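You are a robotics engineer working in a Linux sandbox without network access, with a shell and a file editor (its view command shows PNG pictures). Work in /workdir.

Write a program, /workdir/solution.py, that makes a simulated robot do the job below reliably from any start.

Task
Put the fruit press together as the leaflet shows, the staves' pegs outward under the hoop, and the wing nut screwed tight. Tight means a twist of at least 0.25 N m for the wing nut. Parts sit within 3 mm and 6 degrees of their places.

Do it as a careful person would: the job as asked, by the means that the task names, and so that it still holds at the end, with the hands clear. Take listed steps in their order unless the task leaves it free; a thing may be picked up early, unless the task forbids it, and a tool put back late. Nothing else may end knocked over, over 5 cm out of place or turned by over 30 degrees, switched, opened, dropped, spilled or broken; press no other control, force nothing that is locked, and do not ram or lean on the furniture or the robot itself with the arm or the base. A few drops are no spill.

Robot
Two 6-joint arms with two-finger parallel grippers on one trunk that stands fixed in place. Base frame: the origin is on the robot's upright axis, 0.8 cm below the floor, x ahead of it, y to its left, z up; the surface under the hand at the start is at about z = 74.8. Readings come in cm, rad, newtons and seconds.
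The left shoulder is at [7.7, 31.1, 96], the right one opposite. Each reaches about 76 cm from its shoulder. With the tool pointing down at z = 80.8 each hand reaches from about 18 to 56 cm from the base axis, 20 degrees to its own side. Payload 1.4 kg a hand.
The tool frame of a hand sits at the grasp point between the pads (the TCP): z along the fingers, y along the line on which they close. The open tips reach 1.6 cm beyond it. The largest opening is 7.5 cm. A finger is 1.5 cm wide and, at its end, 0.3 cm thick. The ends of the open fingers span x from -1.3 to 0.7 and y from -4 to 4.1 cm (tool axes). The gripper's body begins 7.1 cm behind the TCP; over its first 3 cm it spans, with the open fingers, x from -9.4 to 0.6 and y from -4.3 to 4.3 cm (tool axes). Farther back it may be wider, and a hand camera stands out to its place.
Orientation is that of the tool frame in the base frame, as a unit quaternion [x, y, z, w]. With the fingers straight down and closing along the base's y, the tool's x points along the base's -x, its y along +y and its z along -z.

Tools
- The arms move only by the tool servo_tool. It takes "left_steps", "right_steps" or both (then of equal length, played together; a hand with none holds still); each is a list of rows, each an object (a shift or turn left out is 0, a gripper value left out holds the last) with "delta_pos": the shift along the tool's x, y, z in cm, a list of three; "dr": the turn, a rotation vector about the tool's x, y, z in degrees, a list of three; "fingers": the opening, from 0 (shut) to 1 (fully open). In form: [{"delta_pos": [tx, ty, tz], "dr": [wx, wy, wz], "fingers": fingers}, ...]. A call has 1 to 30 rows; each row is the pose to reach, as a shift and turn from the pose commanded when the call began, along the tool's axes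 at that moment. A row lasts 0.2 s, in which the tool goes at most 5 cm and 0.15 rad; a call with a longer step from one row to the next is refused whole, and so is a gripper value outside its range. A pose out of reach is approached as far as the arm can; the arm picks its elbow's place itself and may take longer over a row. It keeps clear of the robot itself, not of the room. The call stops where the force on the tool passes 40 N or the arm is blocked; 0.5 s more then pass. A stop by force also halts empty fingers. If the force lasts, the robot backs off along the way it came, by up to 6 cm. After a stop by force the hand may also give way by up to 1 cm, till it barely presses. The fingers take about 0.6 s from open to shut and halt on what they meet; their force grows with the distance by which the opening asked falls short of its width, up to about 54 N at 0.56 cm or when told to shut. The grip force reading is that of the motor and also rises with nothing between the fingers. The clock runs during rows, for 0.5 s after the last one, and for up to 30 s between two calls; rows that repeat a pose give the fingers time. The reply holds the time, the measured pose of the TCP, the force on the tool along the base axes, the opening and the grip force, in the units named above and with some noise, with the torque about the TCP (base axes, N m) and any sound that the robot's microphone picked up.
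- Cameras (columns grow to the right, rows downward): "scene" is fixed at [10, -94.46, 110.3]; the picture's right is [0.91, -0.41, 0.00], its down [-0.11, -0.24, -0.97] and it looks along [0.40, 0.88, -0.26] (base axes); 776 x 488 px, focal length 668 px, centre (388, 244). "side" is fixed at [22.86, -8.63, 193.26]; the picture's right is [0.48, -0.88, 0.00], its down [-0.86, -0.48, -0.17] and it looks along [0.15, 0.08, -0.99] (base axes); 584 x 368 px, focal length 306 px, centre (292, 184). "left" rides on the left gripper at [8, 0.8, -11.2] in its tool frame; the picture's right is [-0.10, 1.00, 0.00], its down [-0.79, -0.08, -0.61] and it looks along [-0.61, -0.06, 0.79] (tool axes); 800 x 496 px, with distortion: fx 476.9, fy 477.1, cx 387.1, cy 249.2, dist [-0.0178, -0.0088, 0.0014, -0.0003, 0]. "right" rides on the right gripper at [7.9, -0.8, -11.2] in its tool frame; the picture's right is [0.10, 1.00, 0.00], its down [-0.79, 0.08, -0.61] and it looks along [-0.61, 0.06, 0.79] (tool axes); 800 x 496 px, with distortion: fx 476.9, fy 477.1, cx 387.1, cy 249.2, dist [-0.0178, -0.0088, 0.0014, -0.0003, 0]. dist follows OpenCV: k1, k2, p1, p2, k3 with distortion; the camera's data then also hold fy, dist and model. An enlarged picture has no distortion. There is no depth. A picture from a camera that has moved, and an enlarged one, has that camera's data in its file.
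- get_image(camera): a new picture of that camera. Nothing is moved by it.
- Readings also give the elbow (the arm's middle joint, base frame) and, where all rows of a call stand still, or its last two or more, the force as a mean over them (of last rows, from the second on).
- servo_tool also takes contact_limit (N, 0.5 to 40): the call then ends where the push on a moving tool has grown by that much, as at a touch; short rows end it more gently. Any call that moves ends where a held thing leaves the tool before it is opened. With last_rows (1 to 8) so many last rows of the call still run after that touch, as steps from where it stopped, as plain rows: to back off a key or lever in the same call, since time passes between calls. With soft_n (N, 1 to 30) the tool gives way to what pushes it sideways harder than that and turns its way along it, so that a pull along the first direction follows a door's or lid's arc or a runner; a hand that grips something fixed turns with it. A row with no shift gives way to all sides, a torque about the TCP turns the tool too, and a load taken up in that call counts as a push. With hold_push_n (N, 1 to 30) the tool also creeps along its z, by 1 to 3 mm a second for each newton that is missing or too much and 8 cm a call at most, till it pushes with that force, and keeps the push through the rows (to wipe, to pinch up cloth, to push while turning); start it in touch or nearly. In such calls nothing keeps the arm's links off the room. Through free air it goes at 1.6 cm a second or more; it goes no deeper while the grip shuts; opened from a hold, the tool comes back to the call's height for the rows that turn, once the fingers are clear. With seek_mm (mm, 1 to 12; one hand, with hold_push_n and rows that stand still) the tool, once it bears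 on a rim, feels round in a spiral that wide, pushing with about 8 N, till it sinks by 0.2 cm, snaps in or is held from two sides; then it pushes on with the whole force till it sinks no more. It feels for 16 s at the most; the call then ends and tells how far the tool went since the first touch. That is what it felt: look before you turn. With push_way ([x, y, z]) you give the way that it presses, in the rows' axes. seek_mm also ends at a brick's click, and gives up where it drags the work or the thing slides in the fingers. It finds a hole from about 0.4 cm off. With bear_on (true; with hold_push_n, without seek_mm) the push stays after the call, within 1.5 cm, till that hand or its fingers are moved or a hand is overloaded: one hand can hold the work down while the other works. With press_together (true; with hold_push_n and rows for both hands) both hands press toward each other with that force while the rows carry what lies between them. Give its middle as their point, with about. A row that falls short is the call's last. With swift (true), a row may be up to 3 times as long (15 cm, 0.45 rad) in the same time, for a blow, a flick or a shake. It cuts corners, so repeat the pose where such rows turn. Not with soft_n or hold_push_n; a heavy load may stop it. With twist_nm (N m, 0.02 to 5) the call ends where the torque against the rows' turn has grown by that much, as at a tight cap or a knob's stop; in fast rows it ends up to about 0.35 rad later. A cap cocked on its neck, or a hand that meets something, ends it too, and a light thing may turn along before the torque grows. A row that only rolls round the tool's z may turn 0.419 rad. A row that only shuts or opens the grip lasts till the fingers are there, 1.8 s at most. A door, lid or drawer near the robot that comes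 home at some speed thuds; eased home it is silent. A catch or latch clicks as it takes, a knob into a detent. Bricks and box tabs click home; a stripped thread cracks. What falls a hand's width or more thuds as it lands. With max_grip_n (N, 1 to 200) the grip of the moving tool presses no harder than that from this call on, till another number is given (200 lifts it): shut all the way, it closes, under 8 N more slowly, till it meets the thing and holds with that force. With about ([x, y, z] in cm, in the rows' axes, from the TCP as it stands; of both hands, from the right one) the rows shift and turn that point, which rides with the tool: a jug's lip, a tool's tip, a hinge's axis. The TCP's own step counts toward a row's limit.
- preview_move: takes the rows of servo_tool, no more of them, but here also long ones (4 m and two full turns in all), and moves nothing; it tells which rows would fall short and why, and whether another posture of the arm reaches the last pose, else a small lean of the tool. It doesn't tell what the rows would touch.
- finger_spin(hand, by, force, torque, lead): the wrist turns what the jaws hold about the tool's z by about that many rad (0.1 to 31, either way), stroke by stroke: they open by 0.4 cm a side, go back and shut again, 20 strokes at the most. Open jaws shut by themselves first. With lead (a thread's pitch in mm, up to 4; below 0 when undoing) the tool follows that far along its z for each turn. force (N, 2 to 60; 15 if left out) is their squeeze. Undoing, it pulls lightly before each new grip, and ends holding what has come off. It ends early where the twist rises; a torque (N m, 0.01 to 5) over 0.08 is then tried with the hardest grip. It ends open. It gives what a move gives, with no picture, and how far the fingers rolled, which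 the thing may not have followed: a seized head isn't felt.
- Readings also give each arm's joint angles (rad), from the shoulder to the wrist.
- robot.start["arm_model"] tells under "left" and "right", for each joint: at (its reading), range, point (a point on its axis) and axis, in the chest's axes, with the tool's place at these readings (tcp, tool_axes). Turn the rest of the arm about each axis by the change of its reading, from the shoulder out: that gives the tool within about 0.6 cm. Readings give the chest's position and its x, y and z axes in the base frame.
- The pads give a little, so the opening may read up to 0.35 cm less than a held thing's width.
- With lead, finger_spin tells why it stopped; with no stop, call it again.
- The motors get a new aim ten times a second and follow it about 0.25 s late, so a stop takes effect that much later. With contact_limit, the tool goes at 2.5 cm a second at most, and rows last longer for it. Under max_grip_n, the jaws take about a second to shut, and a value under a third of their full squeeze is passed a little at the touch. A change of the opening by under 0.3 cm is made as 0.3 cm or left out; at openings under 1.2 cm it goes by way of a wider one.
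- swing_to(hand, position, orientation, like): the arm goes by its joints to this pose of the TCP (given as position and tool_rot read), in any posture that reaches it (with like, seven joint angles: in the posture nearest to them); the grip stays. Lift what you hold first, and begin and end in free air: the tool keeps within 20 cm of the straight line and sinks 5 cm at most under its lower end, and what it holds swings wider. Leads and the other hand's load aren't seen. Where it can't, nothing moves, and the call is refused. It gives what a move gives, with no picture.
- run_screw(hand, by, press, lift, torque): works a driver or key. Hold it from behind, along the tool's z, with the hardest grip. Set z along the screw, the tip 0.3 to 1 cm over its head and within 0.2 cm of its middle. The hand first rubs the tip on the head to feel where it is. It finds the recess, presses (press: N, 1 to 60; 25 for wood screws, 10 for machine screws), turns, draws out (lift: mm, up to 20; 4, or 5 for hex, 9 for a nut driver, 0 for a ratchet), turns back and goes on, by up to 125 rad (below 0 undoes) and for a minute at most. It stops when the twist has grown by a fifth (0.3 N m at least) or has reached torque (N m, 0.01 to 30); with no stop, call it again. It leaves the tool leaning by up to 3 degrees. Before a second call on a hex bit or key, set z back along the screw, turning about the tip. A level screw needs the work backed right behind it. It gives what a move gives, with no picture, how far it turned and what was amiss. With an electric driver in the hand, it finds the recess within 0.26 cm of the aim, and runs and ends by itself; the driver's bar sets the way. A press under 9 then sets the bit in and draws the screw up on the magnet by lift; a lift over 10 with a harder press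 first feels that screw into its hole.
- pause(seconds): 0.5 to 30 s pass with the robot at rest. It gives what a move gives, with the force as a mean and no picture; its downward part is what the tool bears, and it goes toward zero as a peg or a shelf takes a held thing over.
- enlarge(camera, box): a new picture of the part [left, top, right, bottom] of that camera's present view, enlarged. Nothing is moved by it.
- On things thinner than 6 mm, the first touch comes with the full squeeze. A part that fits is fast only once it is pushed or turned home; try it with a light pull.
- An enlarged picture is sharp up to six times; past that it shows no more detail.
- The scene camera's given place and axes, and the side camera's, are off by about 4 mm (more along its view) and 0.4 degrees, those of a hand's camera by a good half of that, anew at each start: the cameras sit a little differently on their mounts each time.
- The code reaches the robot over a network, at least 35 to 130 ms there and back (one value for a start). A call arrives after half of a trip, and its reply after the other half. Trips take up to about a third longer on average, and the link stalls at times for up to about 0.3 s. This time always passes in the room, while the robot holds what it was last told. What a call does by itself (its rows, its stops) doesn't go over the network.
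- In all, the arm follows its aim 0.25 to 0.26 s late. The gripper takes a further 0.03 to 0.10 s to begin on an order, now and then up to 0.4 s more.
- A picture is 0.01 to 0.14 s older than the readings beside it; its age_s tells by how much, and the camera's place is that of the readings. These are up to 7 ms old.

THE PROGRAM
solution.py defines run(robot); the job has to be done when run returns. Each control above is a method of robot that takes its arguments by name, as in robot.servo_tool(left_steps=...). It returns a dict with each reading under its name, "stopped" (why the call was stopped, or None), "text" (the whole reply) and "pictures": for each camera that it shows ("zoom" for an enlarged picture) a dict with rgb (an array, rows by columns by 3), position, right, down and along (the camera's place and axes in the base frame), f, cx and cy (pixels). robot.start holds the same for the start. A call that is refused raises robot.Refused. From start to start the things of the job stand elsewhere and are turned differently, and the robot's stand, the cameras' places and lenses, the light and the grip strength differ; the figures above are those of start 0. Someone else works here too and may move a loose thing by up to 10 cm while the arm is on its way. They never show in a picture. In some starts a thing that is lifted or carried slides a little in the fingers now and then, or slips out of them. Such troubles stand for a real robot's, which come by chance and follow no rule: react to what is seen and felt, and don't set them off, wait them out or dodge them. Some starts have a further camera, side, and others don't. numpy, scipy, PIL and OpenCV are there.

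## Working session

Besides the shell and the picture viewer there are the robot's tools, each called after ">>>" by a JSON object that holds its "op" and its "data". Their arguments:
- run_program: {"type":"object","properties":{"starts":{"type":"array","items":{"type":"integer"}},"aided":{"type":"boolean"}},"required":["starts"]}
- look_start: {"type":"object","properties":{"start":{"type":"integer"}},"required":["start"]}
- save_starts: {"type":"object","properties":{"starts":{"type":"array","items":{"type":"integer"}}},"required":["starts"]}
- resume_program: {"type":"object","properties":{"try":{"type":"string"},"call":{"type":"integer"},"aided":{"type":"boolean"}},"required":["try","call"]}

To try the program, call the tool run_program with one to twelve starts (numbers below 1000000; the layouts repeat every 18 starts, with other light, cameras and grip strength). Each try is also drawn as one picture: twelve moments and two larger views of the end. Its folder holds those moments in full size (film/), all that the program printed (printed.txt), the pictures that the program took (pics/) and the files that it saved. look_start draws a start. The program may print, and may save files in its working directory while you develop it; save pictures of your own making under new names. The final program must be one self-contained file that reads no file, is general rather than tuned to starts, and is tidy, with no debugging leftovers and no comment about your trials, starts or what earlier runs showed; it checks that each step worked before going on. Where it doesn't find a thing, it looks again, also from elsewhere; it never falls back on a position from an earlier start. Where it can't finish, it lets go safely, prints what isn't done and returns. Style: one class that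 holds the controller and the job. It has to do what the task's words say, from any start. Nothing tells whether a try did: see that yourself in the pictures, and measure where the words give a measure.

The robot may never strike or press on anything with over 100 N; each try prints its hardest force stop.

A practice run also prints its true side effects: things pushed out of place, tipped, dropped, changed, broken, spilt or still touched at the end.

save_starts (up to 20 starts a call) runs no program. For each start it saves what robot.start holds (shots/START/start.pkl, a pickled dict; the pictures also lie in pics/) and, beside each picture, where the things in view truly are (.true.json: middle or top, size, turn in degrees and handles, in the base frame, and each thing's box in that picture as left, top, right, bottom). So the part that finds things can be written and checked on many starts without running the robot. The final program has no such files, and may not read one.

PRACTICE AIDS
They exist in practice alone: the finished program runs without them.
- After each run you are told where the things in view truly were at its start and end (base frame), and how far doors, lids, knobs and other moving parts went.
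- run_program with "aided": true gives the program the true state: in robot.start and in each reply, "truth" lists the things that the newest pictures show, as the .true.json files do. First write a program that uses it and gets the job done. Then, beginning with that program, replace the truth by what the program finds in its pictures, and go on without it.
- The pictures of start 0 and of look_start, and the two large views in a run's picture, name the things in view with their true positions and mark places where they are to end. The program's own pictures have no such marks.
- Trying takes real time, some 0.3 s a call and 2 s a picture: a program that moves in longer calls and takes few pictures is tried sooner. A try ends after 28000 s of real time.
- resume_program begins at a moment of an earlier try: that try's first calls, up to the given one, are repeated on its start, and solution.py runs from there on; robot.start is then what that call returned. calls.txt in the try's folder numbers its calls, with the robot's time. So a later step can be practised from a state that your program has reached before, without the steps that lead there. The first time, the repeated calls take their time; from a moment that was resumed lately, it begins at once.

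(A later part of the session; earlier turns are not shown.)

```bash
cd /workdir && cat src/e_arm.py src/f_state.py
```

```text
# ---------------------------------------------------------------- arms

JOINTS = [0, 1, 3, 4, 5, 6]
FINGER_FRONT = 0.64
# Cuts through a finger: the tool's z, the x of the finger's back edge, and its thickness.
FINGER = np.array([(-6.3, -9.3, 2.23), (-5.6, -9.2, 2.42), (-4.6, -5.4, 2.06),
                   (-1.0, -2.79, 0.59), (1.2, -1.3, 0.24), (1.72, -0.61, 0.24)])
FULL_GAP = 7.5


def make_chain(model):
    """The joints of an arm in the chest's axes, and the rods that stand for its links."""
    points, axes = np.array(model["point"])[JOINTS], unit(np.array(model["axis"])[JOINTS])
    tool = pose(model["tcp"], Rotation.from_matrix(np.array(model["tool_axes"]).T).as_matrix())
    twists = np.zeros((6, 4, 4))
    for twist, point, axis in zip(twists, points, axes):
        twist[:3, :3], twist[:3, 3] = crossing(axis), np.cross(point, axis)
    wrist = points[5] + axes[5] * (axes[5] @ (points[4] - points[5]))
    crook = points[2] + rot(-0.55 * axes[2]) @ unit(points[3] - points[2]) * 8
    rods = [(0, points[0] - UP * 4, points[1], 5.0), (1, points[1], points[2], 4.5),
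            (2, points[2], crook, 4.5), (2, crook, points[3], 3.8),
            (3, points[3], points[4], 3.5), (3, wrist, 1.6 * points[4] - 0.6 * wrist, 3.6)]
    rods += [(5, apply(tool, start), apply(tool, end), radius) for start, end, radius in (
        ((-4.4, 0, -16), (-4.4, 0, -10), 3.6), ((-1, 0, -11.7), (7, 0, -11.7), 1.2),
        ((8.8, -0.8, -12.2), (8.8, 0.8, -12.2), 1.8))]
    return SimpleNamespace(points=points, axes=axes, tool=tool, twists=twists, wrist=wrist, rods=rods,
                           at=np.array(model["at"])[JOINTS], limits=np.array(model["range"])[JOINTS])


def link_moves(chain, joints):
    """How each link has moved from where the chain has it; for any number of postures."""
    angles = (joints - chain.at)[..., None, None]
    moves = np.eye(4) + np.sin(angles) * chain.twists \
        + (1 - np.cos(angles)) * (chain.twists @ chain.twists)
    for k in range(1, 6):
        moves[..., k, :, :] = moves[..., k - 1, :, :] @ moves[..., k, :, :]
    return moves


def forward(chain, joints):
    return link_moves(chain, joints)[..., 5, :, :] @ chain.tool


def moved(moves, points):
    return np.einsum("...ij,...j->...i", moves[..., :3, :3], points) + moves[..., :3, 3]


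def joint_lines(chain, moves):
    return moved(moves, chain.points), np.einsum("...ij,...j->...i", moves[..., :3, :3], chain.axes)


def jacobian(chain, joints):
    """The tool's step for a turn of each joint."""
    moves = link_moves(chain, joints)
    points, axes = joint_lines(chain, moves)
    return np.c_[np.cross(axes, apply(moves[5], chain.tool[:3, 3]) - points), axes].T


def weight_torques(chain, joints, weights=None):
    """Joint torques (N m) from weights (link, kg, point); by default from the arm's own."""
    if weights is None:
        middles = (chain.points[1:] + chain.points[:-1]) / 2
        weights = [(1, 1.47, middles[1]), (2, 0.98, middles[2]), (3, 0.47, middles[3]),
                   (4, 0.4, chain.points[5]), (5, 0.7, apply(chain.tool, (-4.4, 0, -10)))]
    moves = link_moves(chain, joints)
    points, axes = joint_lines(chain, moves)
    return sum(-0.0981 * mass * (np.arange(6) <= link)
               * np.cross(axes, moved(moves[..., [link], :, :], point) - points)[..., 2]
               for link, mass, point in weights)


def angle_about(axis, start, end):
    """The angle about an axis that takes one vector to another."""
    along = (axis * start).sum(-1) * (axis * end).sum(-1)
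    return np.arctan2((axis * np.cross(start, end)).sum(-1), (start * end).sum(-1) - along)


def turned(vectors, axis, angles):
    along = axis * (vectors @ axis)[..., None]
    return along + np.cos(angles)[..., None] * (vectors - along) \
        + np.sin(angles)[..., None] * np.cross(axis, vectors)


def backward(chain, tools):
    """The joint angles for any number of tool poses, whether within the limits or not."""
    points, axes, hinge = chain.points, chain.axes, chain.axes[1]
    move = tools @ inverse(chain.tool)
    wrist = moved(move, chain.wrist) - points[0]
    swing = angle_about(axes[0], chain.wrist - points[0], wrist)
    wrist, fifth, sixth = (turned(vector, axes[0], -swing) for vector in (
        wrist, move[..., :3, :3] @ axes[4], move[..., :3, :3] @ axes[5]))
    across = unit(np.cross(hinge, sixth)) * np.sign(axes[4] @ np.cross(hinge, axes[5]))
    pitch = angle_about(hinge, axes[4], across)
    reach = wrist + points[0] - points[1] - turned(chain.wrist - points[3], hinge, pitch)
    upper, fore = points[2] - points[1], points[3] - points[2]
    cosine = (length(reach) ** 2 - upper @ upper - fore @ fore) / (2 * length(upper) * length(fore))
    elbow = np.arccos(np.clip(cosine, -1, 1)) - angle_about(hinge, upper, fore)
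    shoulder = angle_about(hinge, upper + turned(fore, hinge, elbow), reach)
    return chain.at + np.stack([swing, shoulder, elbow, pitch - shoulder - elbow,
                                angle_about(across, turned(axes[5], hinge, pitch), sixth),
                                angle_about(sixth, across, fifth)], -1)


def slack(chain, joints):
    """How far postures are from the joints' limits and from a straight elbow."""
    room = np.minimum(joints - chain.limits[:, 0], chain.limits[:, 1] - joints).min(-1)
    return np.minimum(room, (joints[..., 2] - 0.5) / 2)


def gripper_shape(gap, side):
    inner = gap / 2 + 0.06
    solids = [loft([[(back, k * inner, z), (FINGER_FRONT, k * inner, z),
                     (FINGER_FRONT, k * (inner + thick), z), (back, k * (inner + thick), z)]
                    for z, back, thick in FINGER], BLACK) for k in (-1, 1)]
    solids += [box((-9.4, 0.1), both(4.3), (-9, -7.6), BLACK),
               box((-0.6, FINGER_FRONT), (-side * (inner + 2), side * (3.39 - inner)),
                   (-7.1, -6.35), BLACK)]
    return make_shape(solids, 0.12)


def finger_balls():
    """Balls (x, y, z, radius) that fill a finger whose pad is at y = 0."""
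    balls = []
    for z in (1.5, 1.1, 0.6, 0, -0.7, -1.5, -2.4, -3.5, -4.7, -6):
        back, thick = (np.interp(z, FINGER[:, 0], FINGER[:, k]) for k in (1, 2))
        radius = thick / 2 + 0.03
        count = int((FINGER_FRONT - back) / (thick + 0.5)) + 2
        balls += [(x, radius, z, radius)
                  for x in np.linspace(back + 0.7 * radius, FINGER_FRONT - 0.7 * radius, count)]
    return np.array(balls)


FINGER_BALLS = finger_balls()
PALM_BALLS = [(x, y, -8.2, 1.7) for x in (-8.2, -4.4, -0.6) for y in (-3.2, -1.1, 1.1, 3.2)]


def arm_balls(chain, joints, gap, carried):
    """Middles and radii of balls that fill an arm, in the chest's axes, for a list of postures."""
    finger = FINGER_BALLS + (0, gap / 2, 0, 0)
    hand = np.vstack([finger, finger * (1, -1, 1, 1), PALM_BALLS])
    if carried is not None:
        hand = np.vstack([hand, np.pad(carried, ((0, 0), (0, 1)))])
    groups = [(5, apply(chain.tool, hand[:, :3]), hand[:, 3])]
    for link, start, end, radius in chain.rods[1:]:
        count = int(length(end - start) / radius) + 2
        groups.append((link, np.linspace(start, end, count), np.full(count, radius)))
    moves = link_moves(chain, joints).swapaxes(-1, -2)
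    middles = [points @ moves[:, link, :3, :3] + moves[:, link, 3:, :3] for link, points, _ in groups]
    return np.concatenate(middles, 1), np.concatenate([radii for _, _, radii in groups])


def along(path, stations):
    """Points of a path at fractional indices."""
    return np.stack([np.interp(stations, np.arange(len(path)), track) for track in path.T], -1)


def straight(frames):
    """Poses on straight lines through frames, without the first."""
    poses = []
    for start, end in zip(frames, frames[1:]):
        step = difference(end, start)
        count = int(length(step[:3]) / 1.5 + length(step[3:]) / 0.15) + 1
        poses += [nudged(start, step * (k + 1) / count) for k in range(count)]
    return np.array(poses)


def row_counts(tools):
    """How many rows the tool needs from each pose to the next."""
    distance, angle = apart(tools[..., 1:, :, :], tools[..., :-1, :, :])
    return np.maximum(distance / 4.5, angle / 0.14)


def paced(chain, commands, pace, rest):
    """Rows along commands that speed up to pace, slow down and then rest."""
    gone = np.r_[0, np.cumsum(row_counts(forward(chain, commands)) + 1e-9)]
    speeds = [1]
    while pace * sum(speeds) < gone[-1] or len(speeds) < 2:
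        ramp = np.arange(1, len(speeds) + 2)
        speeds = np.minimum(np.minimum(ramp / 1.5, (ramp[::-1] - 0.5) / 3), 1)
    times = np.r_[np.cumsum(speeds) / sum(speeds), np.ones(rest)] * gone[-1]
    return along(commands, np.interp(times, gone, np.arange(len(gone))))


# ---------------------------------------------------------------- the job

TABLE_HEIGHT = 74.3
FRICTION = np.array([0.009, 0.023, 0.015, 0.020, 0.009, 0.014])
STIFFNESS = np.array([80, 80, 80, 10, 10, 10])
PLAY = np.array([1, 1.5, 2, 3, 3, 3]) * 1e-3
FOUND = 0.5
HOVER = 4.5
CARRY_COST = 4
PAD = np.array([-0.35, 0, 0.75])
HAND_CORNERS = np.array([(0.6, 0, 1.6, 1), (-1, 0, 1.5, 1), (-9.4, 0, -5.6, 1), (11, 0, -12, 1)])


def over(frame, entry=(0, 0, 0), height=HOVER):
    """A site: the way down to a pose, which may be entered from beside (in the part's axes)."""
    return np.array([raised(frame, height) @ pose(entry), raised(frame, height), frame])


def upright(thing):
    return (thing.pose @ thing.kind.twins)[:, 2, 2].max() > 0.95


def grips_of(kind):
    """All ways to hold a kind of part: the tool's pose in its axes, the jaws' gap and a cost."""
    grips = [(facing(point, -UP if axis is not UP else X, sign * axis) @ turn(angle, Y) @ pose(-PAD),
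              gap, cost)
             for point, axis, gap, cost in kind.pinches for sign in (-1, 1) for angle in circle(36)]
    tools, gaps, costs = map(np.array, zip(*grips))
    return SimpleNamespace(tools=tools, gaps=gaps, costs=costs)


def cheapest_chain(costs, starts, goals):
    """The cheapest carries, as (site, grip) for each taking and putting, with their total cost.

    costs is by site and grip; the first sites are the starts and the next ones the goals.
    """
    totals, layers, best = np.where(np.arange(len(costs)) < starts, 0, np.inf), [], (np.inf, [])
    for _ in range(4):
        taking = totals[:, None] + costs
        putting = taking.min(0) + costs + CARRY_COST
        layers.append((taking.argmin(0), putting.argmin(1)))
        totals = putting.min(1)
        site, steps = starts + totals[starts:starts + goals].argmin(), []
        if totals[site] < best[0]:
            best = totals[site], steps
            for sources, grips in reversed(layers):
                steps[:0] = [(sources[grips[site]], grips[site]), (site, grips[site])]
                site = steps[0][0]
    return best


def among(thing, things):
    return any(thing is other for other in things)


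class Press:
    """The controller and the job."""

    # ------------------------------------------------------------ what is known

    def __init__(self, robot):
        self.robot, self.reply = robot, robot.start
        self.chance = np.random.default_rng(0)
        self.nodes, self.things, self.cameras = [], [], {}
        self.doubt = np.zeros((0, 0))
        self.chest = pose(robot.start["chest position"], np.array(robot.start["chest axes"]).T)
        self.arms = [self.make_arm("left", -1), self.make_arm("right", 1)]
        for name, picture in robot.start["pictures"].items():
            if name not in self.cameras:
                self.cameras[name] = self.add(raised(camera_pose(picture), -TABLE_HEIGHT), None,
                                              [0.6] * 3 + [0.008] * 3)
        heights = [node.slot.start + 2 for node in self.nodes
                   if node.parent is None and node.local.ndim == 2]
        self.doubt[np.ix_(heights, heights)] += 0.8 ** 2
        sizes = (-10, 17), both(45), (-17.5, -10.5)
        self.trunk = SimpleNamespace(pose=self.arms[0].base.local, kind=make_kind(
            "trunk", BLACK, [box(*sizes, BLACK)], [block(*sizes)], spacing=5))
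        self.table_tones = dict.fromkeys(self.cameras, np.array([2.96, -0.15, -0.23], np.float32))
        for kind in [PAN, RACK, LEAFLET, DRILLED, HOOP, DISC, NUT] + [PLATE, BLOCK] * 2 + [STAVE] * 8:
            self.things.append(self.add(np.eye(4), None, np.ones(6), kind=kind, lost=True, fit=None))
        self.pan, self.table = self.things[0], np.zeros(CELLS[:2])
        self.read(robot.start)

    def make_arm(self, name, side):
        """An arm, with the ways in which it may truly stand otherwise than it reads."""
        start = self.robot.start
        chain = make_chain(start["arm_model"][name])
        arm = SimpleNamespace(
            name=name, side=side, chain=chain, joints=chain.at, command=chain.at, in_step=True,
            gap=-1.0, load=None, links=[], lead=np.zeros(6), friction=np.outer((-1, 1), FRICTION),
            base=self.add(raised(self.chest, -TABLE_HEIGHT), None, [0.8, 0.5, 0.5, 0.008, 0.015, 0.008]),
            offsets=self.add(np.zeros(6), None, [0.012] * 3 + [0.045] * 3),
            flex=self.add(np.array([0, 0.04, 0.1, 0.4, 0.5, 0]) * DEG, None,
                          np.array([0.001, 0.04, 0.08, 0.3, 0.4, 0.1]) * DEG),
            play=self.add(np.zeros(6), None, PLAY))
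        for link, begin, end, radius in chain.rods:
            span = -0.8 * radius, length(end - begin) + 0.8 * radius
            kind = make_kind("link", BLACK, [lathe([(radius, z) for z in span], 8, BLACK)],
                             [column(radius, span)], spacing=3)
            arm.links.append(SimpleNamespace(kind=kind, link=link,
                                             local=facing(begin, end - begin, (0.3, 0.5, 0.8))))
        mount = inverse(self.reading(start, name)) @ camera_pose(start["pictures"][name])
        arm.camera = self.cameras[name] = self.add(mount, arm, [0.2] * 3 + [0.004] * 3)
        return arm

    def add(self, local, parent, spread, **more):
        """Adds six unknowns to the filter: a pose against a parent, or a plain vector."""
        first = len(self.doubt)
        node = SimpleNamespace(local=local, parent=parent, slot=slice(first, first + 6), **more)
        self.nodes.append(node)
        self.doubt = np.pad(self.doubt, (0, 6))
        self.loosen(node, spread)
        return node

    def loosen(self, node, spread, about=None):
        """Allows that a node has moved by about so much; it turns about a point of its parent."""
        shifts = np.diag(spread) if about is None else lever(node.local[:3, 3] - about) * spread
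        self.doubt[node.slot, node.slot] += shifts @ shifts.T

    def attach(self, thing, parent, frame, spread):
        """Starts afresh on a thing: it is at frame and moves with parent."""
        self.doubt[thing.slot], self.doubt[:, thing.slot] = 0, 0
        thing.parent, thing.local = parent, frame if parent is None else inverse(parent.pose) @ frame
        self.loosen(thing, spread)
        self.locate(thing)

    def locate(self, node):
        """Works out a node's pose, and how that depends on the unknowns."""
        frame, node.slopes = np.eye(4), np.zeros((6, len(self.doubt)))
        if node.parent is not None:
            frame = node.parent.pose
            node.slopes = lever(frame[:3, :3] @ node.local[:3, 3]) @ node.parent.slopes
        node.slopes[:, node.slot] = np.kron(np.eye(2), frame[:3, :3])
        node.pose = frame @ node.local

    def bend(self, arm, joints):
        """By how much the joints truly stand beyond their readings."""
        return arm.offsets.local + arm.play.local + arm.flex.local * weight_torques(arm.chain, joints)

    def refresh(self):
        for arm in self.arms:
            self.locate(arm.base)
            base, joints = arm.base.pose, arm.joints + self.bend(arm, arm.joints)
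            moves = base @ link_moves(arm.chain, joints)
            arm.pose = moves[5] @ arm.chain.tool
            for link in arm.links:
                link.pose = moves[link.link] @ link.local
            by_joint = np.kron(np.eye(2), base[:3, :3]) @ jacobian(arm.chain, joints)
            arm.slopes = lever(arm.pose[:3, 3] - base[:3, 3]) @ arm.base.slopes
            arm.slopes[:, arm.offsets.slot] = arm.slopes[:, arm.play.slot] = by_joint
            arm.slopes[:, arm.flex.slot] = by_joint * weight_torques(arm.chain, arm.joints)
        for node in [*self.cameras.values(), *self.things]:
            self.locate(node)

    @staticmethod
    def reading(reply, name):
        return pose(reply[name + "_position"],
                    Rotation.from_quat(reply[name + "_tool_rot"]).as_matrix())

    def read(self, reply):
        """Takes over the readings of a reply."""
        self.reply = reply
        for arm in self.arms:
            joints = backward(arm.chain, inverse(self.chest) @ self.reading(reply, arm.name))
            kept, arm.joints = np.exp(-np.abs(joints - arm.joints).max() / 0.6), joints
            arm.play.local = arm.play.local * kept
            self.doubt[arm.play.slot] *= kept
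            self.doubt[:, arm.play.slot] *= kept
            self.loosen(arm.play, PLAY * np.sqrt(1 - kept ** 2))
            if abs(reply[arm.name + "_width"] - arm.gap) > 0.015:
                arm.gap = reply[arm.name + "_width"]
                arm.kind = SimpleNamespace(shape=gripper_shape(arm.gap, arm.side), size=15,
                                           blocks=[block((-9.4, 0.7), both(6), (-9, 1.7))])
        self.refresh()

    def scenery(self, *left_out):
        """All that may stand in the way, the robot included, as far as its place is known."""
        things = [thing for thing in self.things if not thing.lost] + [self.trunk]
        things += [body for arm in self.arms if not among(arm, left_out) for body in [arm] + arm.links]
        return [thing for thing in things if not among(thing, left_out)]

    # ------------------------------------------------------------ seeing

    def in_front_of(self, camera, *left_out):
        return self.scenery(camera.parent, *left_out) + [camera.parent] * bool(camera.parent)

    def view_of(self, name, picture):
        view = make_view(picture)
        tone = table_tone(view.image)
        if tone is not None:
            self.table_tones[name] = tone
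        camera = self.cameras[name]
        robot = [altered(body) for body in self.in_front_of(camera, *self.things)]
        return altered(view, camera=camera, pose=camera.pose, robot=robot,
                       table=self.table_tones[name], reply=self.reply)

    def picture(self, name):
        return self.view_of(name, self.robot.get_image(camera=name)["pictures"][name])

    def close_up(self, name, point, height):
        """An enlarged view, some cm high, about a point; None where the camera can't see that."""
        whole = self.robot.start["pictures"][name]
        size = np.array(whole["rgb"].shape[1::-1])
        lens = SimpleNamespace(pose=self.cameras[name].pose, f=whole["f"], size=size,
                               centre=np.array([whole["cx"], whole["cy"]]))
        pixel, depth = project(lens, point)
        if depth < 5 or not inside(lens, pixel):
            return None
        half = size * np.clip(height * lens.f / depth / size[1], 1 / 6, 0.9) / 2
        middle = np.clip(pixel, half, size - half)
        window = np.rint(np.r_[middle - half, middle + half]).astype(int).tolist()
        return self.view_of(name, self.robot.enlarge(camera=name, box=window)["pictures"]["zoom"])

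    def draw(self, view, *left_out):
        view.pose = view.camera.pose
        return render(view, self.in_front_of(view.camera, *left_out), blank(view))

    def match(self, view, thing, edges):
        """Fits a thing's edges in a view, as far off as the filter allows."""
        view.pose = view.camera.pose
        slopes = thing.slopes - lever(thing.pose[:3, 3] - view.pose[:3, 3]) @ view.camera.slopes
        doubt = slopes @ self.doubt @ slopes.T + np.diag([1e-4] * 3 + [1e-7] * 3)
        return altered(fit_edges(view, thing.pose, edges, doubt), doubt=doubt,
                       ties=self.doubt @ slopes.T)

    def learn(self, fit, share=1.0):
        """The filter's update for a fit. A share under 1 keeps some of the doubt for a refit."""
        gain = fit.ties @ inverse(np.eye(6) + fit.information @ fit.doubt)
        change, settled = gain @ fit.pull, gain @ fit.information @ fit.ties.T
        self.doubt -= share * (settled + settled.T) / 2
        for node in self.nodes:
            step = change[node.slot]
            node.local = nudged(node.local, step) if node.local.ndim == 2 else node.local + step
        self.refresh()

    def observe(self, view, last=None):
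        """Learns from all that shows in a view. Each thing gets its fit, or None if it is hidden."""
        for rough in (True, True, False):
            drawing, fits = self.draw(view), []
            shown = [(thing, visible_edges(view, drawing, thing))
                     for thing in self.things if not thing.lost]
            shown.sort(key=lambda pair: (pair[0] is last, -len(pair[1].points)))
            before = self.doubt.copy()
            for thing, edges in shown:
                thing.fit = self.match(view, thing, edges) if len(edges.points) > 20 else None
                if thing.fit and thing.fit.support > FOUND:
                    self.learn(thing.fit)
                    fits.append(length(thing.fit.step[:3]) + 4 * length(thing.fit.step[3:]))
            if not rough or max(fits, default=0) < 0.5:
                break
            self.doubt += 0.15 * (before - self.doubt)
        view.pose = view.camera.pose
        self.debug(view)  # DEV
```

```bash
cd /workdir && cat src/g_motion.py src/h_find.py
```

```text
    # ------------------------------------------------------------ moving

    def postures(self, arm, tools):
        """The joint readings at which the tool truly has these poses."""
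        joints = backward(arm.chain, inverse(arm.base.pose) @ tools)
        return joints - self.bend(arm, joints - arm.offsets.local)

    def tools(self, arm, joints):
        return arm.base.pose @ forward(arm.chain, joints + self.bend(arm, joints))

    def clearance(self, arm, joints, gap, obstacles, carried=None):
        """For each posture, the room around the arm and what it carries (points in tool axes)."""
        middles, radii = arm_balls(arm.chain, joints + self.bend(arm, joints), gap, carried)
        middles = apply(arm.base.pose, middles)
        distances = middles[..., 2] + 0.4
        low, high = middles.min((0, 1)), middles.max((0, 1))
        for thing in obstacles:
            origin, reach = thing.pose[:3, 3], thing.kind.size + 4
            if length(np.clip(origin, low, high) - origin) < reach + 4:
                near = length(middles - origin) < reach + radii
                if near.any():
                    distances[near] = np.minimum(distances[near], distance_to(
                        thing.kind.blocks, apply(inverse(thing.pose), middles[near])))
        return (distances - radii).min(1)

    def room(self, arm, joints):
        """The clearance of an arm as it now is, with its load, at these postures."""
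        carried = apply(arm.load.local, arm.load.kind.outline) if arm.load else None
        return self.clearance(arm, joints, arm.gap, self.scenery(arm, arm.load), carried)

    def play(self, arm, commands, gap=None, **options):
        """Sends joint commands as rows. Tells whether the arm did them all."""
        for first in range(0, len(commands), 20):
            chunk = commands[first:first + 20]
            rows = [{"delta_pos": step[:3, 3].tolist(), "dr": (rotvec(step[:3, :3]) / DEG).tolist()}
                    for step in inverse(forward(arm.chain, arm.command)) @ forward(arm.chain, chunk)]
            if gap is not None:
                rows[0]["fingers"] = float(np.clip(gap / FULL_GAP, 0, 1))
            self.read(self.robot.servo_tool(**{arm.name + "_steps": rows}, **options))
            arm.command = chunk[-1]
            self.trace(arm, chunk)  # DEV
            if self.reply["stopped"] or "out of reach" in self.reply["text"]:
                self.note("STOPPED", self.reply["stopped"], self.reply["text"][:400])  # DEV
                arm.command, arm.in_step = arm.joints, False
                return False
        return True

    def sag(self, arm, joints):
        """What the command has to add so that the arm bears its load."""
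        if not arm.load:
            return np.zeros_like(joints)
        weight = 5, arm.load.kind.mass, apply(arm.chain.tool, arm.load.local[:3, 3])
        return -weight_torques(arm.chain, joints, [weight]) / STIFFNESS

    def follow(self, arm, path, pace=1.0, rest=2, free=True, **options):
        """Goes through postures, with each joint's command ahead by its friction.

        The friction is learnt from where moves through free air end.
        """
        path = np.vstack([arm.joints, path])
        fine = along(path, np.linspace(0, len(path) - 1, 24 * len(path)))
        sag = self.sag(arm, fine)
        leads = [np.clip(arm.command - arm.joints - sag[0], *arm.friction)]
        for step in np.diff(fine, axis=0):
            leads.append(np.clip(leads[-1] + 15 * step, *arm.friction))
        commands = np.vstack([arm.command, fine + sag + leads])
        commands = np.clip(commands, *(arm.chain.limits + (0.005, -0.005)).T)
        done = self.play(arm, paced(arm.chain, commands, pace, rest), **options)
        if done and free and rest:
            arm.friction += 0.2 * (leads[-1] == arm.friction) * np.clip(fine[-1] - arm.joints, -0.01, 0.01)
        self.note("   follow", arm.name, ((arm.joints - fine[-1]) * 1000).round(0), (leads[-1] * 1000).round(0), (arm.pose - self.tools(arm, fine[-1]))[:3, 3].round(2), level=3)  # DEV
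        return done

    def line(self, arm, *tools):
        """The postures along straight lines from where the tool is through these poses."""
        return self.postures(arm, straight([arm.pose, *tools]))

    def get_in_step(self, arm):
        """After a stop the commanded pose isn't known; a swing in free air sets it anew."""
        if not arm.in_step:
            joints = arm.joints + self.sag(arm, arm.joints)
            target = self.chest @ forward(arm.chain, joints)
            try:
                self.read(self.robot.swing_to(
                    hand=arm.name, position=target[:3, 3].tolist(),
                    orientation=Rotation.from_matrix(target[:3, :3]).as_quat().tolist(),
                    like=self.reply[arm.name + "_joint angles"]))
            except self.robot.Refused as error:
                self.note("swing refused", error)  # DEV
                return
            arm.command, arm.in_step = joints, not self.reply["stopped"]

    def route(self, arm, goal):
        """A short path to a posture that keeps well clear of everything, or None."""
        ends = np.array([arm.joints, goal])
        low, high = (arm.chain.limits + (0.05, -0.05)).T
        rooms, places = self.room(arm, ends), forward(arm.chain, ends)
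        lifts = [backward(arm.chain, np.array([raised(place, h) for h in (0, 4, 8, 13, 20)]))
                 for place in places]
        vias = np.array(list(itertools.product(*lifts)))
        stations = np.concatenate([np.linspace(k, k + 1, n, endpoint=False)
                                   for k, n in enumerate((7, 16, 7))])
        for noise in (None, 0, 0.25, 0.2, 0.12, 0.3, 0.12, 0.06):
            if noise:
                vias = best[1:3] + noise * self.chance.normal(size=(30, 2, 6)) * self.chance.random((30, 2, 1))
                vias[0] = best[1:3]
            paths = np.array([[ends[0], *np.clip(pair, np.maximum(low, (-9, -9, 0.6, -9, 0, -9)), high), goal]
                              for pair in (vias[:1] if noise is None else vias)])
            joints = np.array([along(path, stations) for path in paths])
            room = self.room(arm, joints.reshape(-1, 6)).reshape(len(paths), -1)
            tools = forward(arm.chain, joints)
            distance, angle = apart(tools[:, :, None], places)
            wanted = np.minimum((0.8 * rooms + 0.15 * (distance + 10 * angle)).min(2), 3)
            lack = np.maximum(wanted - room, 0).max(1)
            choice = np.argmin(row_counts(tools).sum(1) + 15 * lack + 30 * lack ** 2)
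            best = paths[choice]
            if lack[choice] < (0.01 if noise is None else 0.3):
                break
        self.note("   route", noise, lack[choice].round(2), room[choice].min().round(2), rooms.round(1), level=3)  # DEV
        return best[1:] if room[choice].min() > min(rooms.min() - 0.3, 0.8) else None

    def travel(self, arm, goal, **options):
        self.get_in_step(arm)
        path = self.route(arm, goal)
        return path is not None and self.follow(arm, path, **options)

    def set_gap(self, arm, gap, rows=3, **options):
        return self.play(arm, np.tile(arm.command, (rows, 1)), gap, **options)

    def other(self, arm):
        return self.arms[arm is self.arms[0]]

    def viewpoints(self, arm, point, distances):
        """Postures in which the hand's camera sees a point past the fingers, and their costs."""
        tools = np.array([pose(point) @ turn(azimuth) @ turn(np.pi - slant, X) @ pose(-UP * distance)
                          for azimuth in circle(16) for slant in (0.2, 0.45, 0.7, 0.95)
                          for distance in distances])
        tools = (tools[:, None] @ np.array([turn(roll) for roll in circle(16)])
                 @ turn(-0.27, X) @ inverse(arm.camera.local)).reshape(-1, 4, 4)
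        joints = self.postures(arm, tools)
        good = (slack(arm.chain, joints) > 0.08) & (tools[:, 2, 3] > 19) & (tools[:, 0, 3] > 24)
        good &= (joints[:, 1] > -0.9) & (joints[:, 2] < 2.5) & (tools[:, 1, 3] * -arm.side < 58)
        return joints[good], 3 * (1 + tools[good, 2, 2])

    def go_to_best(self, arm, joints, costs, **options):
        """Travels to the cheapest of some postures that has room."""
        joints = joints[np.argsort(costs)[:60]]
        return any(self.travel(arm, goal, **options) for goal in joints[self.room(arm, joints) > 3][:3])

    def park(self, arm):
        """Takes an arm aside and up, with its camera on the pan."""
        joints, _ = self.viewpoints(arm, apply(self.pan.pose, 8 * UP), (45, 53, 61))
        home = np.array([30, -44 * arm.side, 34])
        costs = length(self.tools(arm, joints)[:, :3, 3] - home) + 4 * np.abs(joints[:, 5])
        if length(joints[costs < costs.min() + 5] - arm.joints).min() > 0.1:
            self.go_to_best(arm, joints, costs, rest=0)

    def look(self, arm, point, earlier=(), distance=33):
        """A view of a point by a hand's camera, from another posture than the earlier ones."""
        joints, costs = self.viewpoints(arm, point, (distance, distance + 6))
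        costs += 0.6 * length(joints - arm.joints)
        for posture in earlier:
            costs += 3 * np.exp(-length(joints - posture) ** 2)
        self.go_to_best(arm, joints, costs, gap=FULL_GAP)
        return self.picture(arm.name)

    # ------------------------------------------------------------ finding

    def prepare(self, views, *left_out):
        """Draws into views all that is known, so that a search attends to the rest."""
        known = [thing for thing in self.things if not thing.lost and not among(thing, left_out)]
        for view in views:
            view.drawing = render(view, view.robot + known, blank(view))

    def search(self, kind, views, stances):
        """Looks in views for the lost things of a kind, in these stances."""
        lost = [thing for thing in self.things if thing.kind is kind and thing.lost]
        if not lost:
            return
        self.prepare(views)
        anyhow = np.isnan(stances[0][2, 3])
        top = 16 if anyhow else max(apply(stance, kind.outline)[:, 2].max() + 1 for stance in stances)
        spread = np.array([0.6] * 3 + [0.15] * 3 if anyhow else
                          [0.7, 0.7, 0.3, 0.02, 0.02, min(0.25, 1.2 / kind.size)])
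        guesses = []
        for frame in guesses_for(kind, volume_of(kind.stuff, views, self.table > -2, top), stances,
                                 3 * len(lost) + (20 if anyhow else 6)):
            near = [guess.views for guess in guesses if apart(guess.pose, frame)[0] < 3]
            chosen = near[0] if near else best_views(SimpleNamespace(kind=kind, pose=frame), views, 5)
            guesses.append(altered(try_out(kind, frame, chosen, spread), views=chosen))
        for guess in sorted(guesses, key=lambda guess: -guess.merit):
            self.note("  guess", kind.name, guess.pose[:3, 3].round(1), round(heading(guess.pose[:, 0]) / DEG), guess.pose[2, :3].round(1), round(guess.support, 2), round(guess.merit, 2), level=2)  # DEV
            if lost and guess.support > FOUND and guess.merit > 0.08 \
                    and all(overlap(guess, other) < 0.3 for other in self.scenery(*self.arms)):
                thing = lost.pop()
                self.attach(thing, None, guess.pose, 0.5 * spread)
                thing.lost = False
                self.check_turn(thing, views)

    def check_turn(self, thing, views):
        """Tells which way a stave's peg or the pan's spout points; the views are prepared."""
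        count = {STAVE.name: 2, PAN.name: 16}.get(thing.kind.name)
        if count:
            views = best_views(thing, views, 14 // count + 2)
            spread = np.array([0.3, 0.3, 0.2, 0.02, 0.02, 0.15])
            guesses = [try_out(thing.kind, thing.pose @ turn(angle), views, spread)
                       for angle in circle(count)]
            self.note("  turn", thing.kind.name, np.round([guess.merit for guess in guesses], 2), level=2)  # DEV
            best = max(guesses, key=lambda guess: guess.merit)
            thing.local = thing.local @ turn(heading((inverse(thing.pose) @ best.pose)[:, 0]))
            self.loosen(thing, [0, 0, 0, 0, 0, 0.05])
            self.refresh()

    def find_fingers(self, arm, view):
        """Learns from the fingers' outline how a camera sits on its hand."""
        edges = visible_edges(view, self.draw(view), arm)
        keep = ~edges.own.all(1) & (edges.points[:, 2] > -4.6)
        fit = self.match(view, arm, altered(edges, **{
            key: getattr(edges, key)[keep] for key in ("points", "across", "stuffs", "own")}))
        self.note("  fingers", arm.name, round(fit.support, 2), arm.camera.local[:3, 3].round(2), level=2)  # DEV
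        if fit.support > FOUND:
            self.learn(fit)

    def find_pan(self, view):
        """Finds the pan in a view, however far off it was thought to be."""
        pan = self.pan
        if not pan.lost:
            self.observe(view)
        if pan.lost or (pan.fit and pan.fit.support < 0.55):
            known, pan.lost = not pan.lost, True
            self.search(PAN, [view], turned_round(PAN.rests, 5))
            pan.lost &= not known
            self.loosen(pan, [3, 3, 0, 0, 0, 0.2])
            self.attach(pan, None, pose(pan.pose[:3, 3] * (1, 1, 0)) @ turn(heading(pan.pose[:, 0])),
                        [2.5, 2.5, 0.01, 0.001, 0.001, 0.2])
            self.observe(view)

    def survey(self):
        """Learns the arms' errors on the pan, then finds all other things."""
        pan, start = self.pan, self.robot.start["pictures"]
        for arm in self.arms:
            self.find_fingers(arm, self.view_of(arm.name, start[arm.name]))
        self.find_pan(self.view_of("scene", start["scene"]))
        views = []
        for arm in self.arms[::-1]:
            self.park(self.other(arm))
            earlier = []
            for k in range(5):
                view = self.look(arm, apply(pan.pose, UP * 4), earlier)
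                earlier.append(arm.joints)
                self.find_fingers(arm, view)
                self.find_pan(view)
                if not views:
                    self.prepare([view], pan)
                    self.check_turn(pan, [view])
                views.append(view)
            for ahead, aside in ((-14, 12), (-12, 30), (-8, 46), (8, 46), (4, 28), (22, 36), (20, 14)):
                point = pan.pose[:3, 3] + (ahead, -arm.side * aside, 2)
                views.append(self.look(arm, point, earlier[-1:]))
                self.observe(views[-1])
        self.park(self.arms[0])
        for name in sorted(self.cameras.keys() - {arm.name for arm in self.arms}):
            for aside in (0, -32, 32):
                view = self.close_up(name, pan.pose[:3, 3] + (0, aside, 4), 32)
                if view:
                    self.observe(view)
                    views.append(view)
        self.prepare(views)
        self.table = table_top(views)
        self.keep("survey", views)  # DEV
        for kind in (RACK, LEAFLET, STAVE, DRILLED, BLOCK, PLATE, HOOP, DISC, NUT):
            self.search(kind, views, turned_round(kind.rests[:1], kind.size))
        now = self.reply
        for view in views:
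            self.read(view.reply)
            self.observe(view)
        self.read(now)
```

```bash
cd /workdir && cat src/i_plan.py src/j_hands.py src/z_run.py exp/x2.py tools/devtail.py build
```

```text
    # ------------------------------------------------------------ planning a carry

    def reach_costs(self, arm, sites, grips):
        """For each site (a part's last poses on its way there) and grip, how awkward that is."""
        tools = sites[:, None] @ grips.tools[:, None]
        joints = backward(arm.chain, inverse(arm.base.pose) @ tools) - arm.offsets.local
        room = slack(arm.chain, joints).min(2)
        costs = grips.costs + 20 * np.maximum(0.16 - room, 0) + 4 * (1 + tools[:, :, -1, 2, 2]) \
            + 0.15 * joints[:, :, -1, 5] ** 2 + 0.5 * joints[:, :, -1, 0] ** 2
        low = (tools[:, :, -1, 2] @ HAND_CORNERS.T).min(2)
        return np.where((room > 0.05) & (low > 0), costs, np.inf)

    def openings(self, arm, thing, site, tools, gap, obstacles):
        """For grips of a part at a site, the best opening of the jaws and the room that it leaves."""
        part = SimpleNamespace(kind=thing.kind, pose=site[-1])
        empty = np.array([raised(site[-1], height) for height in (0, 1.5, HOVER)])
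        empty, laden = (self.postures(arm, frames[:, None] @ tools).reshape(-1, 6)
                        for frames in (empty, site))
        carrying = self.clearance(arm, laden, gap, obstacles).reshape(-1, len(tools)).min(0)
        gaps = np.minimum(gap + np.array([0.7, 1.3, 2.4]), FULL_GAP)
        rooms = np.array([self.clearance(arm, empty, opening, obstacles + [part])
                          .reshape(-1, len(tools)).min(0) for opening in gaps])
        best = (rooms + 0.03 * gaps[:, None]).argmax(0)
        return gaps[best], np.minimum(rooms.max(0), carrying)

    def crowding(self, arm, thing, site, grips, costs, obstacles):
        """Adds to the costs of grips at a site what stands in their way."""
        costs = costs.copy()
        for gap in set(grips.gaps[np.isfinite(costs)]):
            chosen = np.isfinite(costs) & (grips.gaps == gap)
            room = self.openings(arm, thing, site, grips.tools[chosen], gap, obstacles)[1]
            costs[chosen] += np.where(room > 0.1, 4 * np.maximum(0.9 - room, 0) ** 2, np.inf)
        return costs

    def free_sites(self, thing, keep_off):
        """Sites on the table where a part can be put down for a while."""
        kind = thing.kind
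        spots = CORNER + CELL * np.argwhere(np.ones((*CELLS[:2], 1))[::7, ::7]) * (7, 7, 0)
        sites = []
        for rest in kind.rests[:1] if upright(thing) else kind.rests:
            reach = length(apply(rest, kind.outline)[:, :2]).max()
            room = self.table[cell_of(spots)[:2]] - 2
            for other in self.scenery(thing, *self.arms) + keep_off:
                room = np.minimum(room, distance_to(other.kind.blocks, apply(inverse(other.pose), spots)))
            near = np.min([length(spots - arm.base.pose[:3, 3] * (1, 1, 0)) for arm in self.arms], 0) < 60
            free = spots[(room > reach + 2.5) & near] * (1, 1, 0)
            free = free[spread_out(free, 4 if upright(thing) else 12)] if len(free) else []
            sites += [over(pose(spot) @ turn(angle) @ rest) for spot in free for angle in circle(12)]
        return sites

    def plan(self, thing, goals):
        """The first carry of the cheapest way, perhaps by the table, to one of some sites."""
        grips = grips_of(thing.kind)
        starts = [over(thing.pose @ twin) for twin in thing.kind.twins]
        obstacles, options = self.scenery(thing, *self.arms), []
        for stops in (False, True):
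            sites = np.array(starts + goals + (self.free_sites(thing, []) if stops else []))
            costs = np.stack([self.reach_costs(arm, sites, grips) for arm in self.arms], 1)
            checked = set()
            while len(checked) < 80:
                total, steps = cheapest_chain(costs.reshape(len(sites), -1), len(starts), len(goals))
                steps = [(site, *divmod(choice, len(grips.gaps))) for site, choice in steps]
                unchecked = {step[:2] for step in steps} - checked
                if not unchecked:
                    options += [(total, steps, sites)] * bool(steps)
                    break
                for site, hand in unchecked:
                    costs[site, hand] = self.crowding(self.arms[hand], thing, sites[site], grips,
                                                      costs[site, hand], obstacles)
                checked |= unchecked
            if total < 2.5 * CARRY_COST:
                break
        if not options:
            return None
        total, steps, sites = min(options, key=lambda option: option[0])
        (start, hand, grip), (end, _, _) = steps[:2]
        self.note("plan", thing.kind.name, thing.pose[:3, 3].round(1), "cost", round(total, 1), [(self.arms[h].name, sites[s][-1][:2, 3].round(0).tolist(), round(np.arccos(-(sites[s][-1] @ grips.tools[g])[2, 2].clip(-1, 1)) / DEG), float(grips.gaps[g])) for s, h, g in steps], len(checked))  # DEV
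        return SimpleNamespace(arm=self.arms[hand], thing=thing, twin=thing.kind.twins[start],
                               grip=grips.tools[grip], gap=grips.gaps[grip], site=sites[end],
                               direct=len(steps) == 2, goal=steps[-1][0] - len(starts), cost=total)

    # ------------------------------------------------------------ handling

    def opening(self, arm, thing, grip, gap):
        return self.openings(arm, thing, over(thing.pose), grip[None], gap,
                             self.scenery(thing, *self.arms))[0][0]

    def settle(self, arm, tool, point, tolerance, tries=5):
        """Corrects the arm until a point (tool axes) is where it would be with this tool pose."""
        for _ in range(tries):
            miss = apply(arm.pose, point) - apply(tool, point)
            self.note("   settle", miss.round(2), round(apart(arm.pose, tool)[1] / DEG, 1), level=2)  # DEV
            if length(miss * (1, 1, 0.6)) < tolerance and apart(arm.pose, tool)[1] < 0.03:
                return True
            if not self.follow(arm, self.line(arm, tool), pace=0.5):
                break
        return False

    def watch(self, arm, thing, helpers=()):
        """Looks at a part with the hand's camera and others. Tells whether it is where thought."""
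        supports = []
        for name in (arm.name, *helpers):
            view = self.picture(name) if name == arm.name else self.close_up(name, thing.pose[:3, 3], 24)
            if view:
                self.observe(view, thing)
                supports += [(thing.fit.support, thing.fit.weight)] if thing.fit else []
        self.note("  watch", thing.kind.name, np.round(supports, 2).tolist(), level=2)  # DEV
        return any(support > FOUND for support, _ in supports)

    def pick(self, carry):
        """Takes a part up. Tells whether the hand holds it."""
        arm, thing = carry.arm, carry.thing
        thing.local = thing.local @ carry.twin
        self.refresh()
        self.park(self.other(arm))
        if not self.travel(arm, self.postures(arm, raised(thing.pose, HOVER) @ carry.grip), gap=FULL_GAP):
            return False
        expected = thing.pose
        self.loosen(thing, [0.3, 0.3, 0.03, 0.005, 0.005, 0.05])
        if not self.watch(arm, thing):
            thing.lost = True
            return False
        if apart(thing.pose, expected)[0] > 1.5:
            return False
        tool = thing.pose @ carry.grip
        self.follow(arm, self.line(arm, raised(tool, 3.2), tool), pace=0.3,
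                    gap=self.opening(arm, thing, carry.grip, carry.gap))
        self.settle(arm, tool, PAD, 0.15, 3)
        self.set_gap(arm, 0)
        self.note("  gripped", arm.gap, carry.gap, self.reply[arm.name + "_grasp_force"], level=2)  # DEV
        if abs(arm.gap + 0.1 - carry.gap) > 0.4:
            self.set_gap(arm, carry.gap + 1.5)
            self.follow(arm, self.line(arm, raised(tool, HOVER)), pace=0.4)
            return False
        slip = difference(inverse(tool) @ arm.pose, np.eye(4)) * (1, 0, 1, 0, 1, 0)
        self.attach(thing, arm, arm.pose @ inverse(carry.grip @ nudged(np.eye(4), slip)), np.zeros(6))
        self.loosen(thing, [0.15, 0.08, 0.15, 0.015, 0.03, 0.02], PAD)
        arm.load = thing
        self.follow(arm, self.line(arm, raised(arm.pose, HOVER)), pace=0.4, rest=0)
        return self.holding(arm, carry)

    def holding(self, arm, carry):
        """Tells whether the part is still in the jaws; if not, it has to be looked for."""
        if arm.load and arm.gap < carry.gap - 0.55:
            self.note("SLIPPED", arm.load.kind.name, arm.load.pose[:3, 3].round(1), self.reply["text"][:300], level=0)  # DEV
            self.attach(arm.load, None, arm.load.pose, np.ones(6))
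            arm.load.lost, arm.load = True, None
        return arm.load is not None

    def bring(self, arm, frames, **options):
        """Moves the held part through poses."""
        return self.follow(arm, self.line(arm, *(frames @ inverse(arm.load.local))), **options)

    def release(self, carry, parent):
        arm, thing = carry.arm, carry.thing
        opening = self.opening(arm, thing, inverse(thing.local), carry.gap)
        self.attach(thing, parent, thing.pose, [0.15] * 3 + [0.03] * 3)
        arm.load = None
        self.set_gap(arm, opening)
        self.follow(arm, self.line(arm, raised(arm.pose, HOVER)), pace=0.35)


def run(robot):
    Press(robot).work()
def rel(P,thing,goal): return (difference(inverse(P.pan.pose@goal)@thing.pose,np.eye(4))*[1,1,1,57,57,57]).round(2)
def attempt(P,kind,goal,depth,entry,height):
    cs=[P.plan(t,[over(P.pan.pose@goal,entry,height)]) for t in sorted([t for t in P.things if t.kind is kind and t.parent is None and not t.lost],key=lambda t:t.pose[0,3])[:1]]
    c=cs[0]
    if not c or not c.direct: P.note('no direct plan',level=0); return
    if not P.pick(c): P.note('pick failed',level=0); return
    arm,thing=c.arm,c.thing; before=thing.local
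    P.watch(arm,thing); P.note('in hand change',(difference(thing.local,before)*[1,1,1,57,57,57]).round(2))
    P.travel(arm,P.postures(arm,c.site[0]@inverse(thing.local)))
    helpers=(P.other(arm).name,'scene')
    P.loosen(thing,[.15,.03,.15,.005,.03,.005],PAD); P.watch(arm,thing)
    G=P.pan.pose@goal
    P.bring(arm,np.array([raised(G,height),raised(G,depth+.5)]),pace=.3)
    P.watch(arm,thing,helpers); P.note('in hand change',(difference(thing.local,before)*[1,1,1,57,57,57]).round(2))
    P.keep('hover '+kind.name,(c,goal,depth))
    G=P.pan.pose@goal; tip=apply(thing.local,-UP*kind.rests[0][2,3])
    P.settle(arm,raised(G,depth+.4)@inverse(thing.local),tip,.07,7)
    P.note(kind.name,'hover',rel(P,thing,goal),level=0)
    P.bring(arm,np.array([raised(G,depth),raised(G,-.3)]),pace=.12,free=False)
    P.note(kind.name,'down ',rel(P,thing,goal),P.reply[arm.name+'_contact_force'],P.reply['text'][-80:] if 'sound' in P.reply['text'] else '',level=0)
    P.loosen(thing,[.1,.03,.1,.005,.02,.005],PAD); P.watch(arm,thing,helpers)
    P.note(kind.name,'seen ',rel(P,thing,goal),level=0)
    P.release(c,P.pan); P.watch(arm,thing,helpers)
    P.note(kind.name,'left ',rel(P,thing,goal),level=0)
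def experiment(P):
    P.survey(); P.keep('surveyed')
    P.note([t.kind.name for t in P.things if t.lost],level=0)
    for a in circle(2): attempt(P,PLATE,turn(a)@pose(PLATE_MIDDLE+FLOOR*UP),1.4,(0,2.5,1),2.6)
    for a in circle(2): attempt(P,BLOCK,turn(a)@pose((2,0,6.4)),2.2,(2,0,1),3.2)
    attempt(P,DRILLED,pose((0,0,10.2)),6.6,(0,0,.5),7.6)
    for a in circle(8)[1:4]: attempt(P,STAVE,turn(a)@pose((0,-5.84,8)),1.4,(0,-2.5,1),2.6)

# ---------------- development hooks
import sys,os,pickle,time,copy
sys.path.insert(0,'/workdir/tools')
np.set_printoptions(precision=3,suppress=True,linewidth=200)
exec(open('/workdir/tools/devfun.py').read())
_log=open('log.txt','a'); _n=[0]; _tr=[]; _T0=time.time()
def _note(s,*a,level=1):
    line='[%d|%d|%d] '%(s.reply['t'],s.robot.n,_n[0])+' '.join(str(x) for x in a)
    print(line,file=_log,flush=True)
    if level==0: print(line)
def _debug(s,v):
    os.makedirs('dbg',exist_ok=True); _n[0]+=1
    cv2.imwrite('dbg/%03d.jpg'%_n[0],overlay(s,v),[cv2.IMWRITE_JPEG_QUALITY,80])
def _trace(s,arm,chunk):
    r=s.reply; h=arm.name
    with open('trace.pkl','ab') as f: pickle.dump(dict(h=h,t=r['t'],chunk=chunk,q=arm.joints,F=r.get(h+'_mean force') or r[h+'_contact_force'],M=r[h+'_moment'],w=r[h+'_width'],g=r[h+'_grasp_force'],load=arm.load.kind.name if arm.load else None),f)
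Press.note=_note; Press.debug=_debug; Press.trace=_trace; Press.keep=lambda s,*a:None
class Rec:
    """records all replies so that a run can be replayed offline, or fast-forwarded on resume"""
    def __init__(s,robot,replay=None,upto=0):
        s.r=robot; s.n=0; s.Refused=robot.Refused if robot else KeyError; s.old=open(replay,'rb') if replay else None; s.upto=upto
        s.f=open('rec.pkl','wb') if robot else None
        s.start=s.load()[2] if replay else robot.start; s.save('start',{},s.start); s.truth=s.start.get('truth')
    def load(s):
        n,k,r=pickle.load(s.old)
        if isinstance(r,dict):
            for p in r.get('pictures',{}).values(): p['rgb']=cv2.imdecode(p['rgb'],1)
        return n,k,r
    def save(s,n,k,r):
        if not s.f: return
        if isinstance(r,dict): r={**r,'pictures':{c:{**p,'rgb':cv2.imencode('.png',np.asarray(p['rgb']))[1]} for c,p in (r.get('pictures') or {}).items()}}
        pickle.dump((n,k,r),s.f); s.f.flush()
    def __getattr__(s,name):
        def f(**k):
            if s.old and s.n<s.upto:
                n,k0,r=s.load(); assert n==name,(s.n,n,name)
            else:
                try: r=getattr(s.r,name)(**k)
                except s.Refused as e: r=str(e)
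            s.n+=1; s.save(name,k,r)
            if isinstance(r,str): raise s.Refused(r)
            return r
        return f
def run(robot):
    P=Press(Rec(robot))
    try: (experiment if 'experiment' in globals() else Press.work)(P)
    finally: P.note('END real',round(time.time()-_T0),'cpu',round(time.process_time()),level=0)
_KINDS=[PAN,PLATE,BLOCK,DRILLED,STAVE,HOOP,DISC,NUT,RACK,LEAFLET]
class _Pk(pickle.Pickler):
    def persistent_id(s,o): return next((k.name for k in _KINDS if k is o),None) if type(o) is SimpleNamespace else None
class _Up(pickle.Unpickler):
    def persistent_load(s,n): return next(k for k in _KINDS if k.name==n)
def _keep(s,name,extra=None):
    if name=='survey': return
    os.makedirs('st',exist_ok=True)
    with open('st/%d.pkl'%s.robot.n,'wb') as f: _Pk(f).dump(({k:v for k,v in vars(s).items() if k!='robot'},extra))
    s.note('CHECKPOINT',name,s.robot.n)
Press.keep=_keep
def resume(P,path):
    d,extra=_Up(open(path,'rb')).load(); vars(P).update(d); return extra
if 'RESUME' in open('/workdir/tmp/resume.txt').read():
    def run(robot):
        _,folder,n=open('/workdir/tmp/resume.txt').read().split()
        R=Rec(robot); R.n=int(n); now=R.start
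        R.start=Rec(None,'/workdir/runs/%s/rec.pkl'%folder).start
        P=Press(R); P.extra=resume(P,'/workdir/runs/%s/st/%s.pkl'%(folder,n))
        print('resumed',[np.subtract(now[h+'_position'],P.reply[h+'_position']).round(2) for h in('left','right')] if 'left_position' in now else 'pic')
        try: resumed(P)
        finally: P.note('END real',round(time.time()-_T0),'cpu',round(time.process_time()),level=0)
#!/usr/bin/env python3
"""build [final | exp/file.py]"""
import sys,glob
s=''.join(open(f).read() for f in sorted(glob.glob('/workdir/src/*.py')))
if sys.argv[1:]==['final']: s=''.join(l for l in s.splitlines(True) if not l.rstrip().endswith('# DEV'))
else: s+=open('/workdir/tools/devtail.py').read()+''.join(open(f).read() for f in sys.argv[1:])
compile(s,'solution.py','exec'); open('/workdir/solution.py','w').write(s); print(s.count('\n'),'lines')
```

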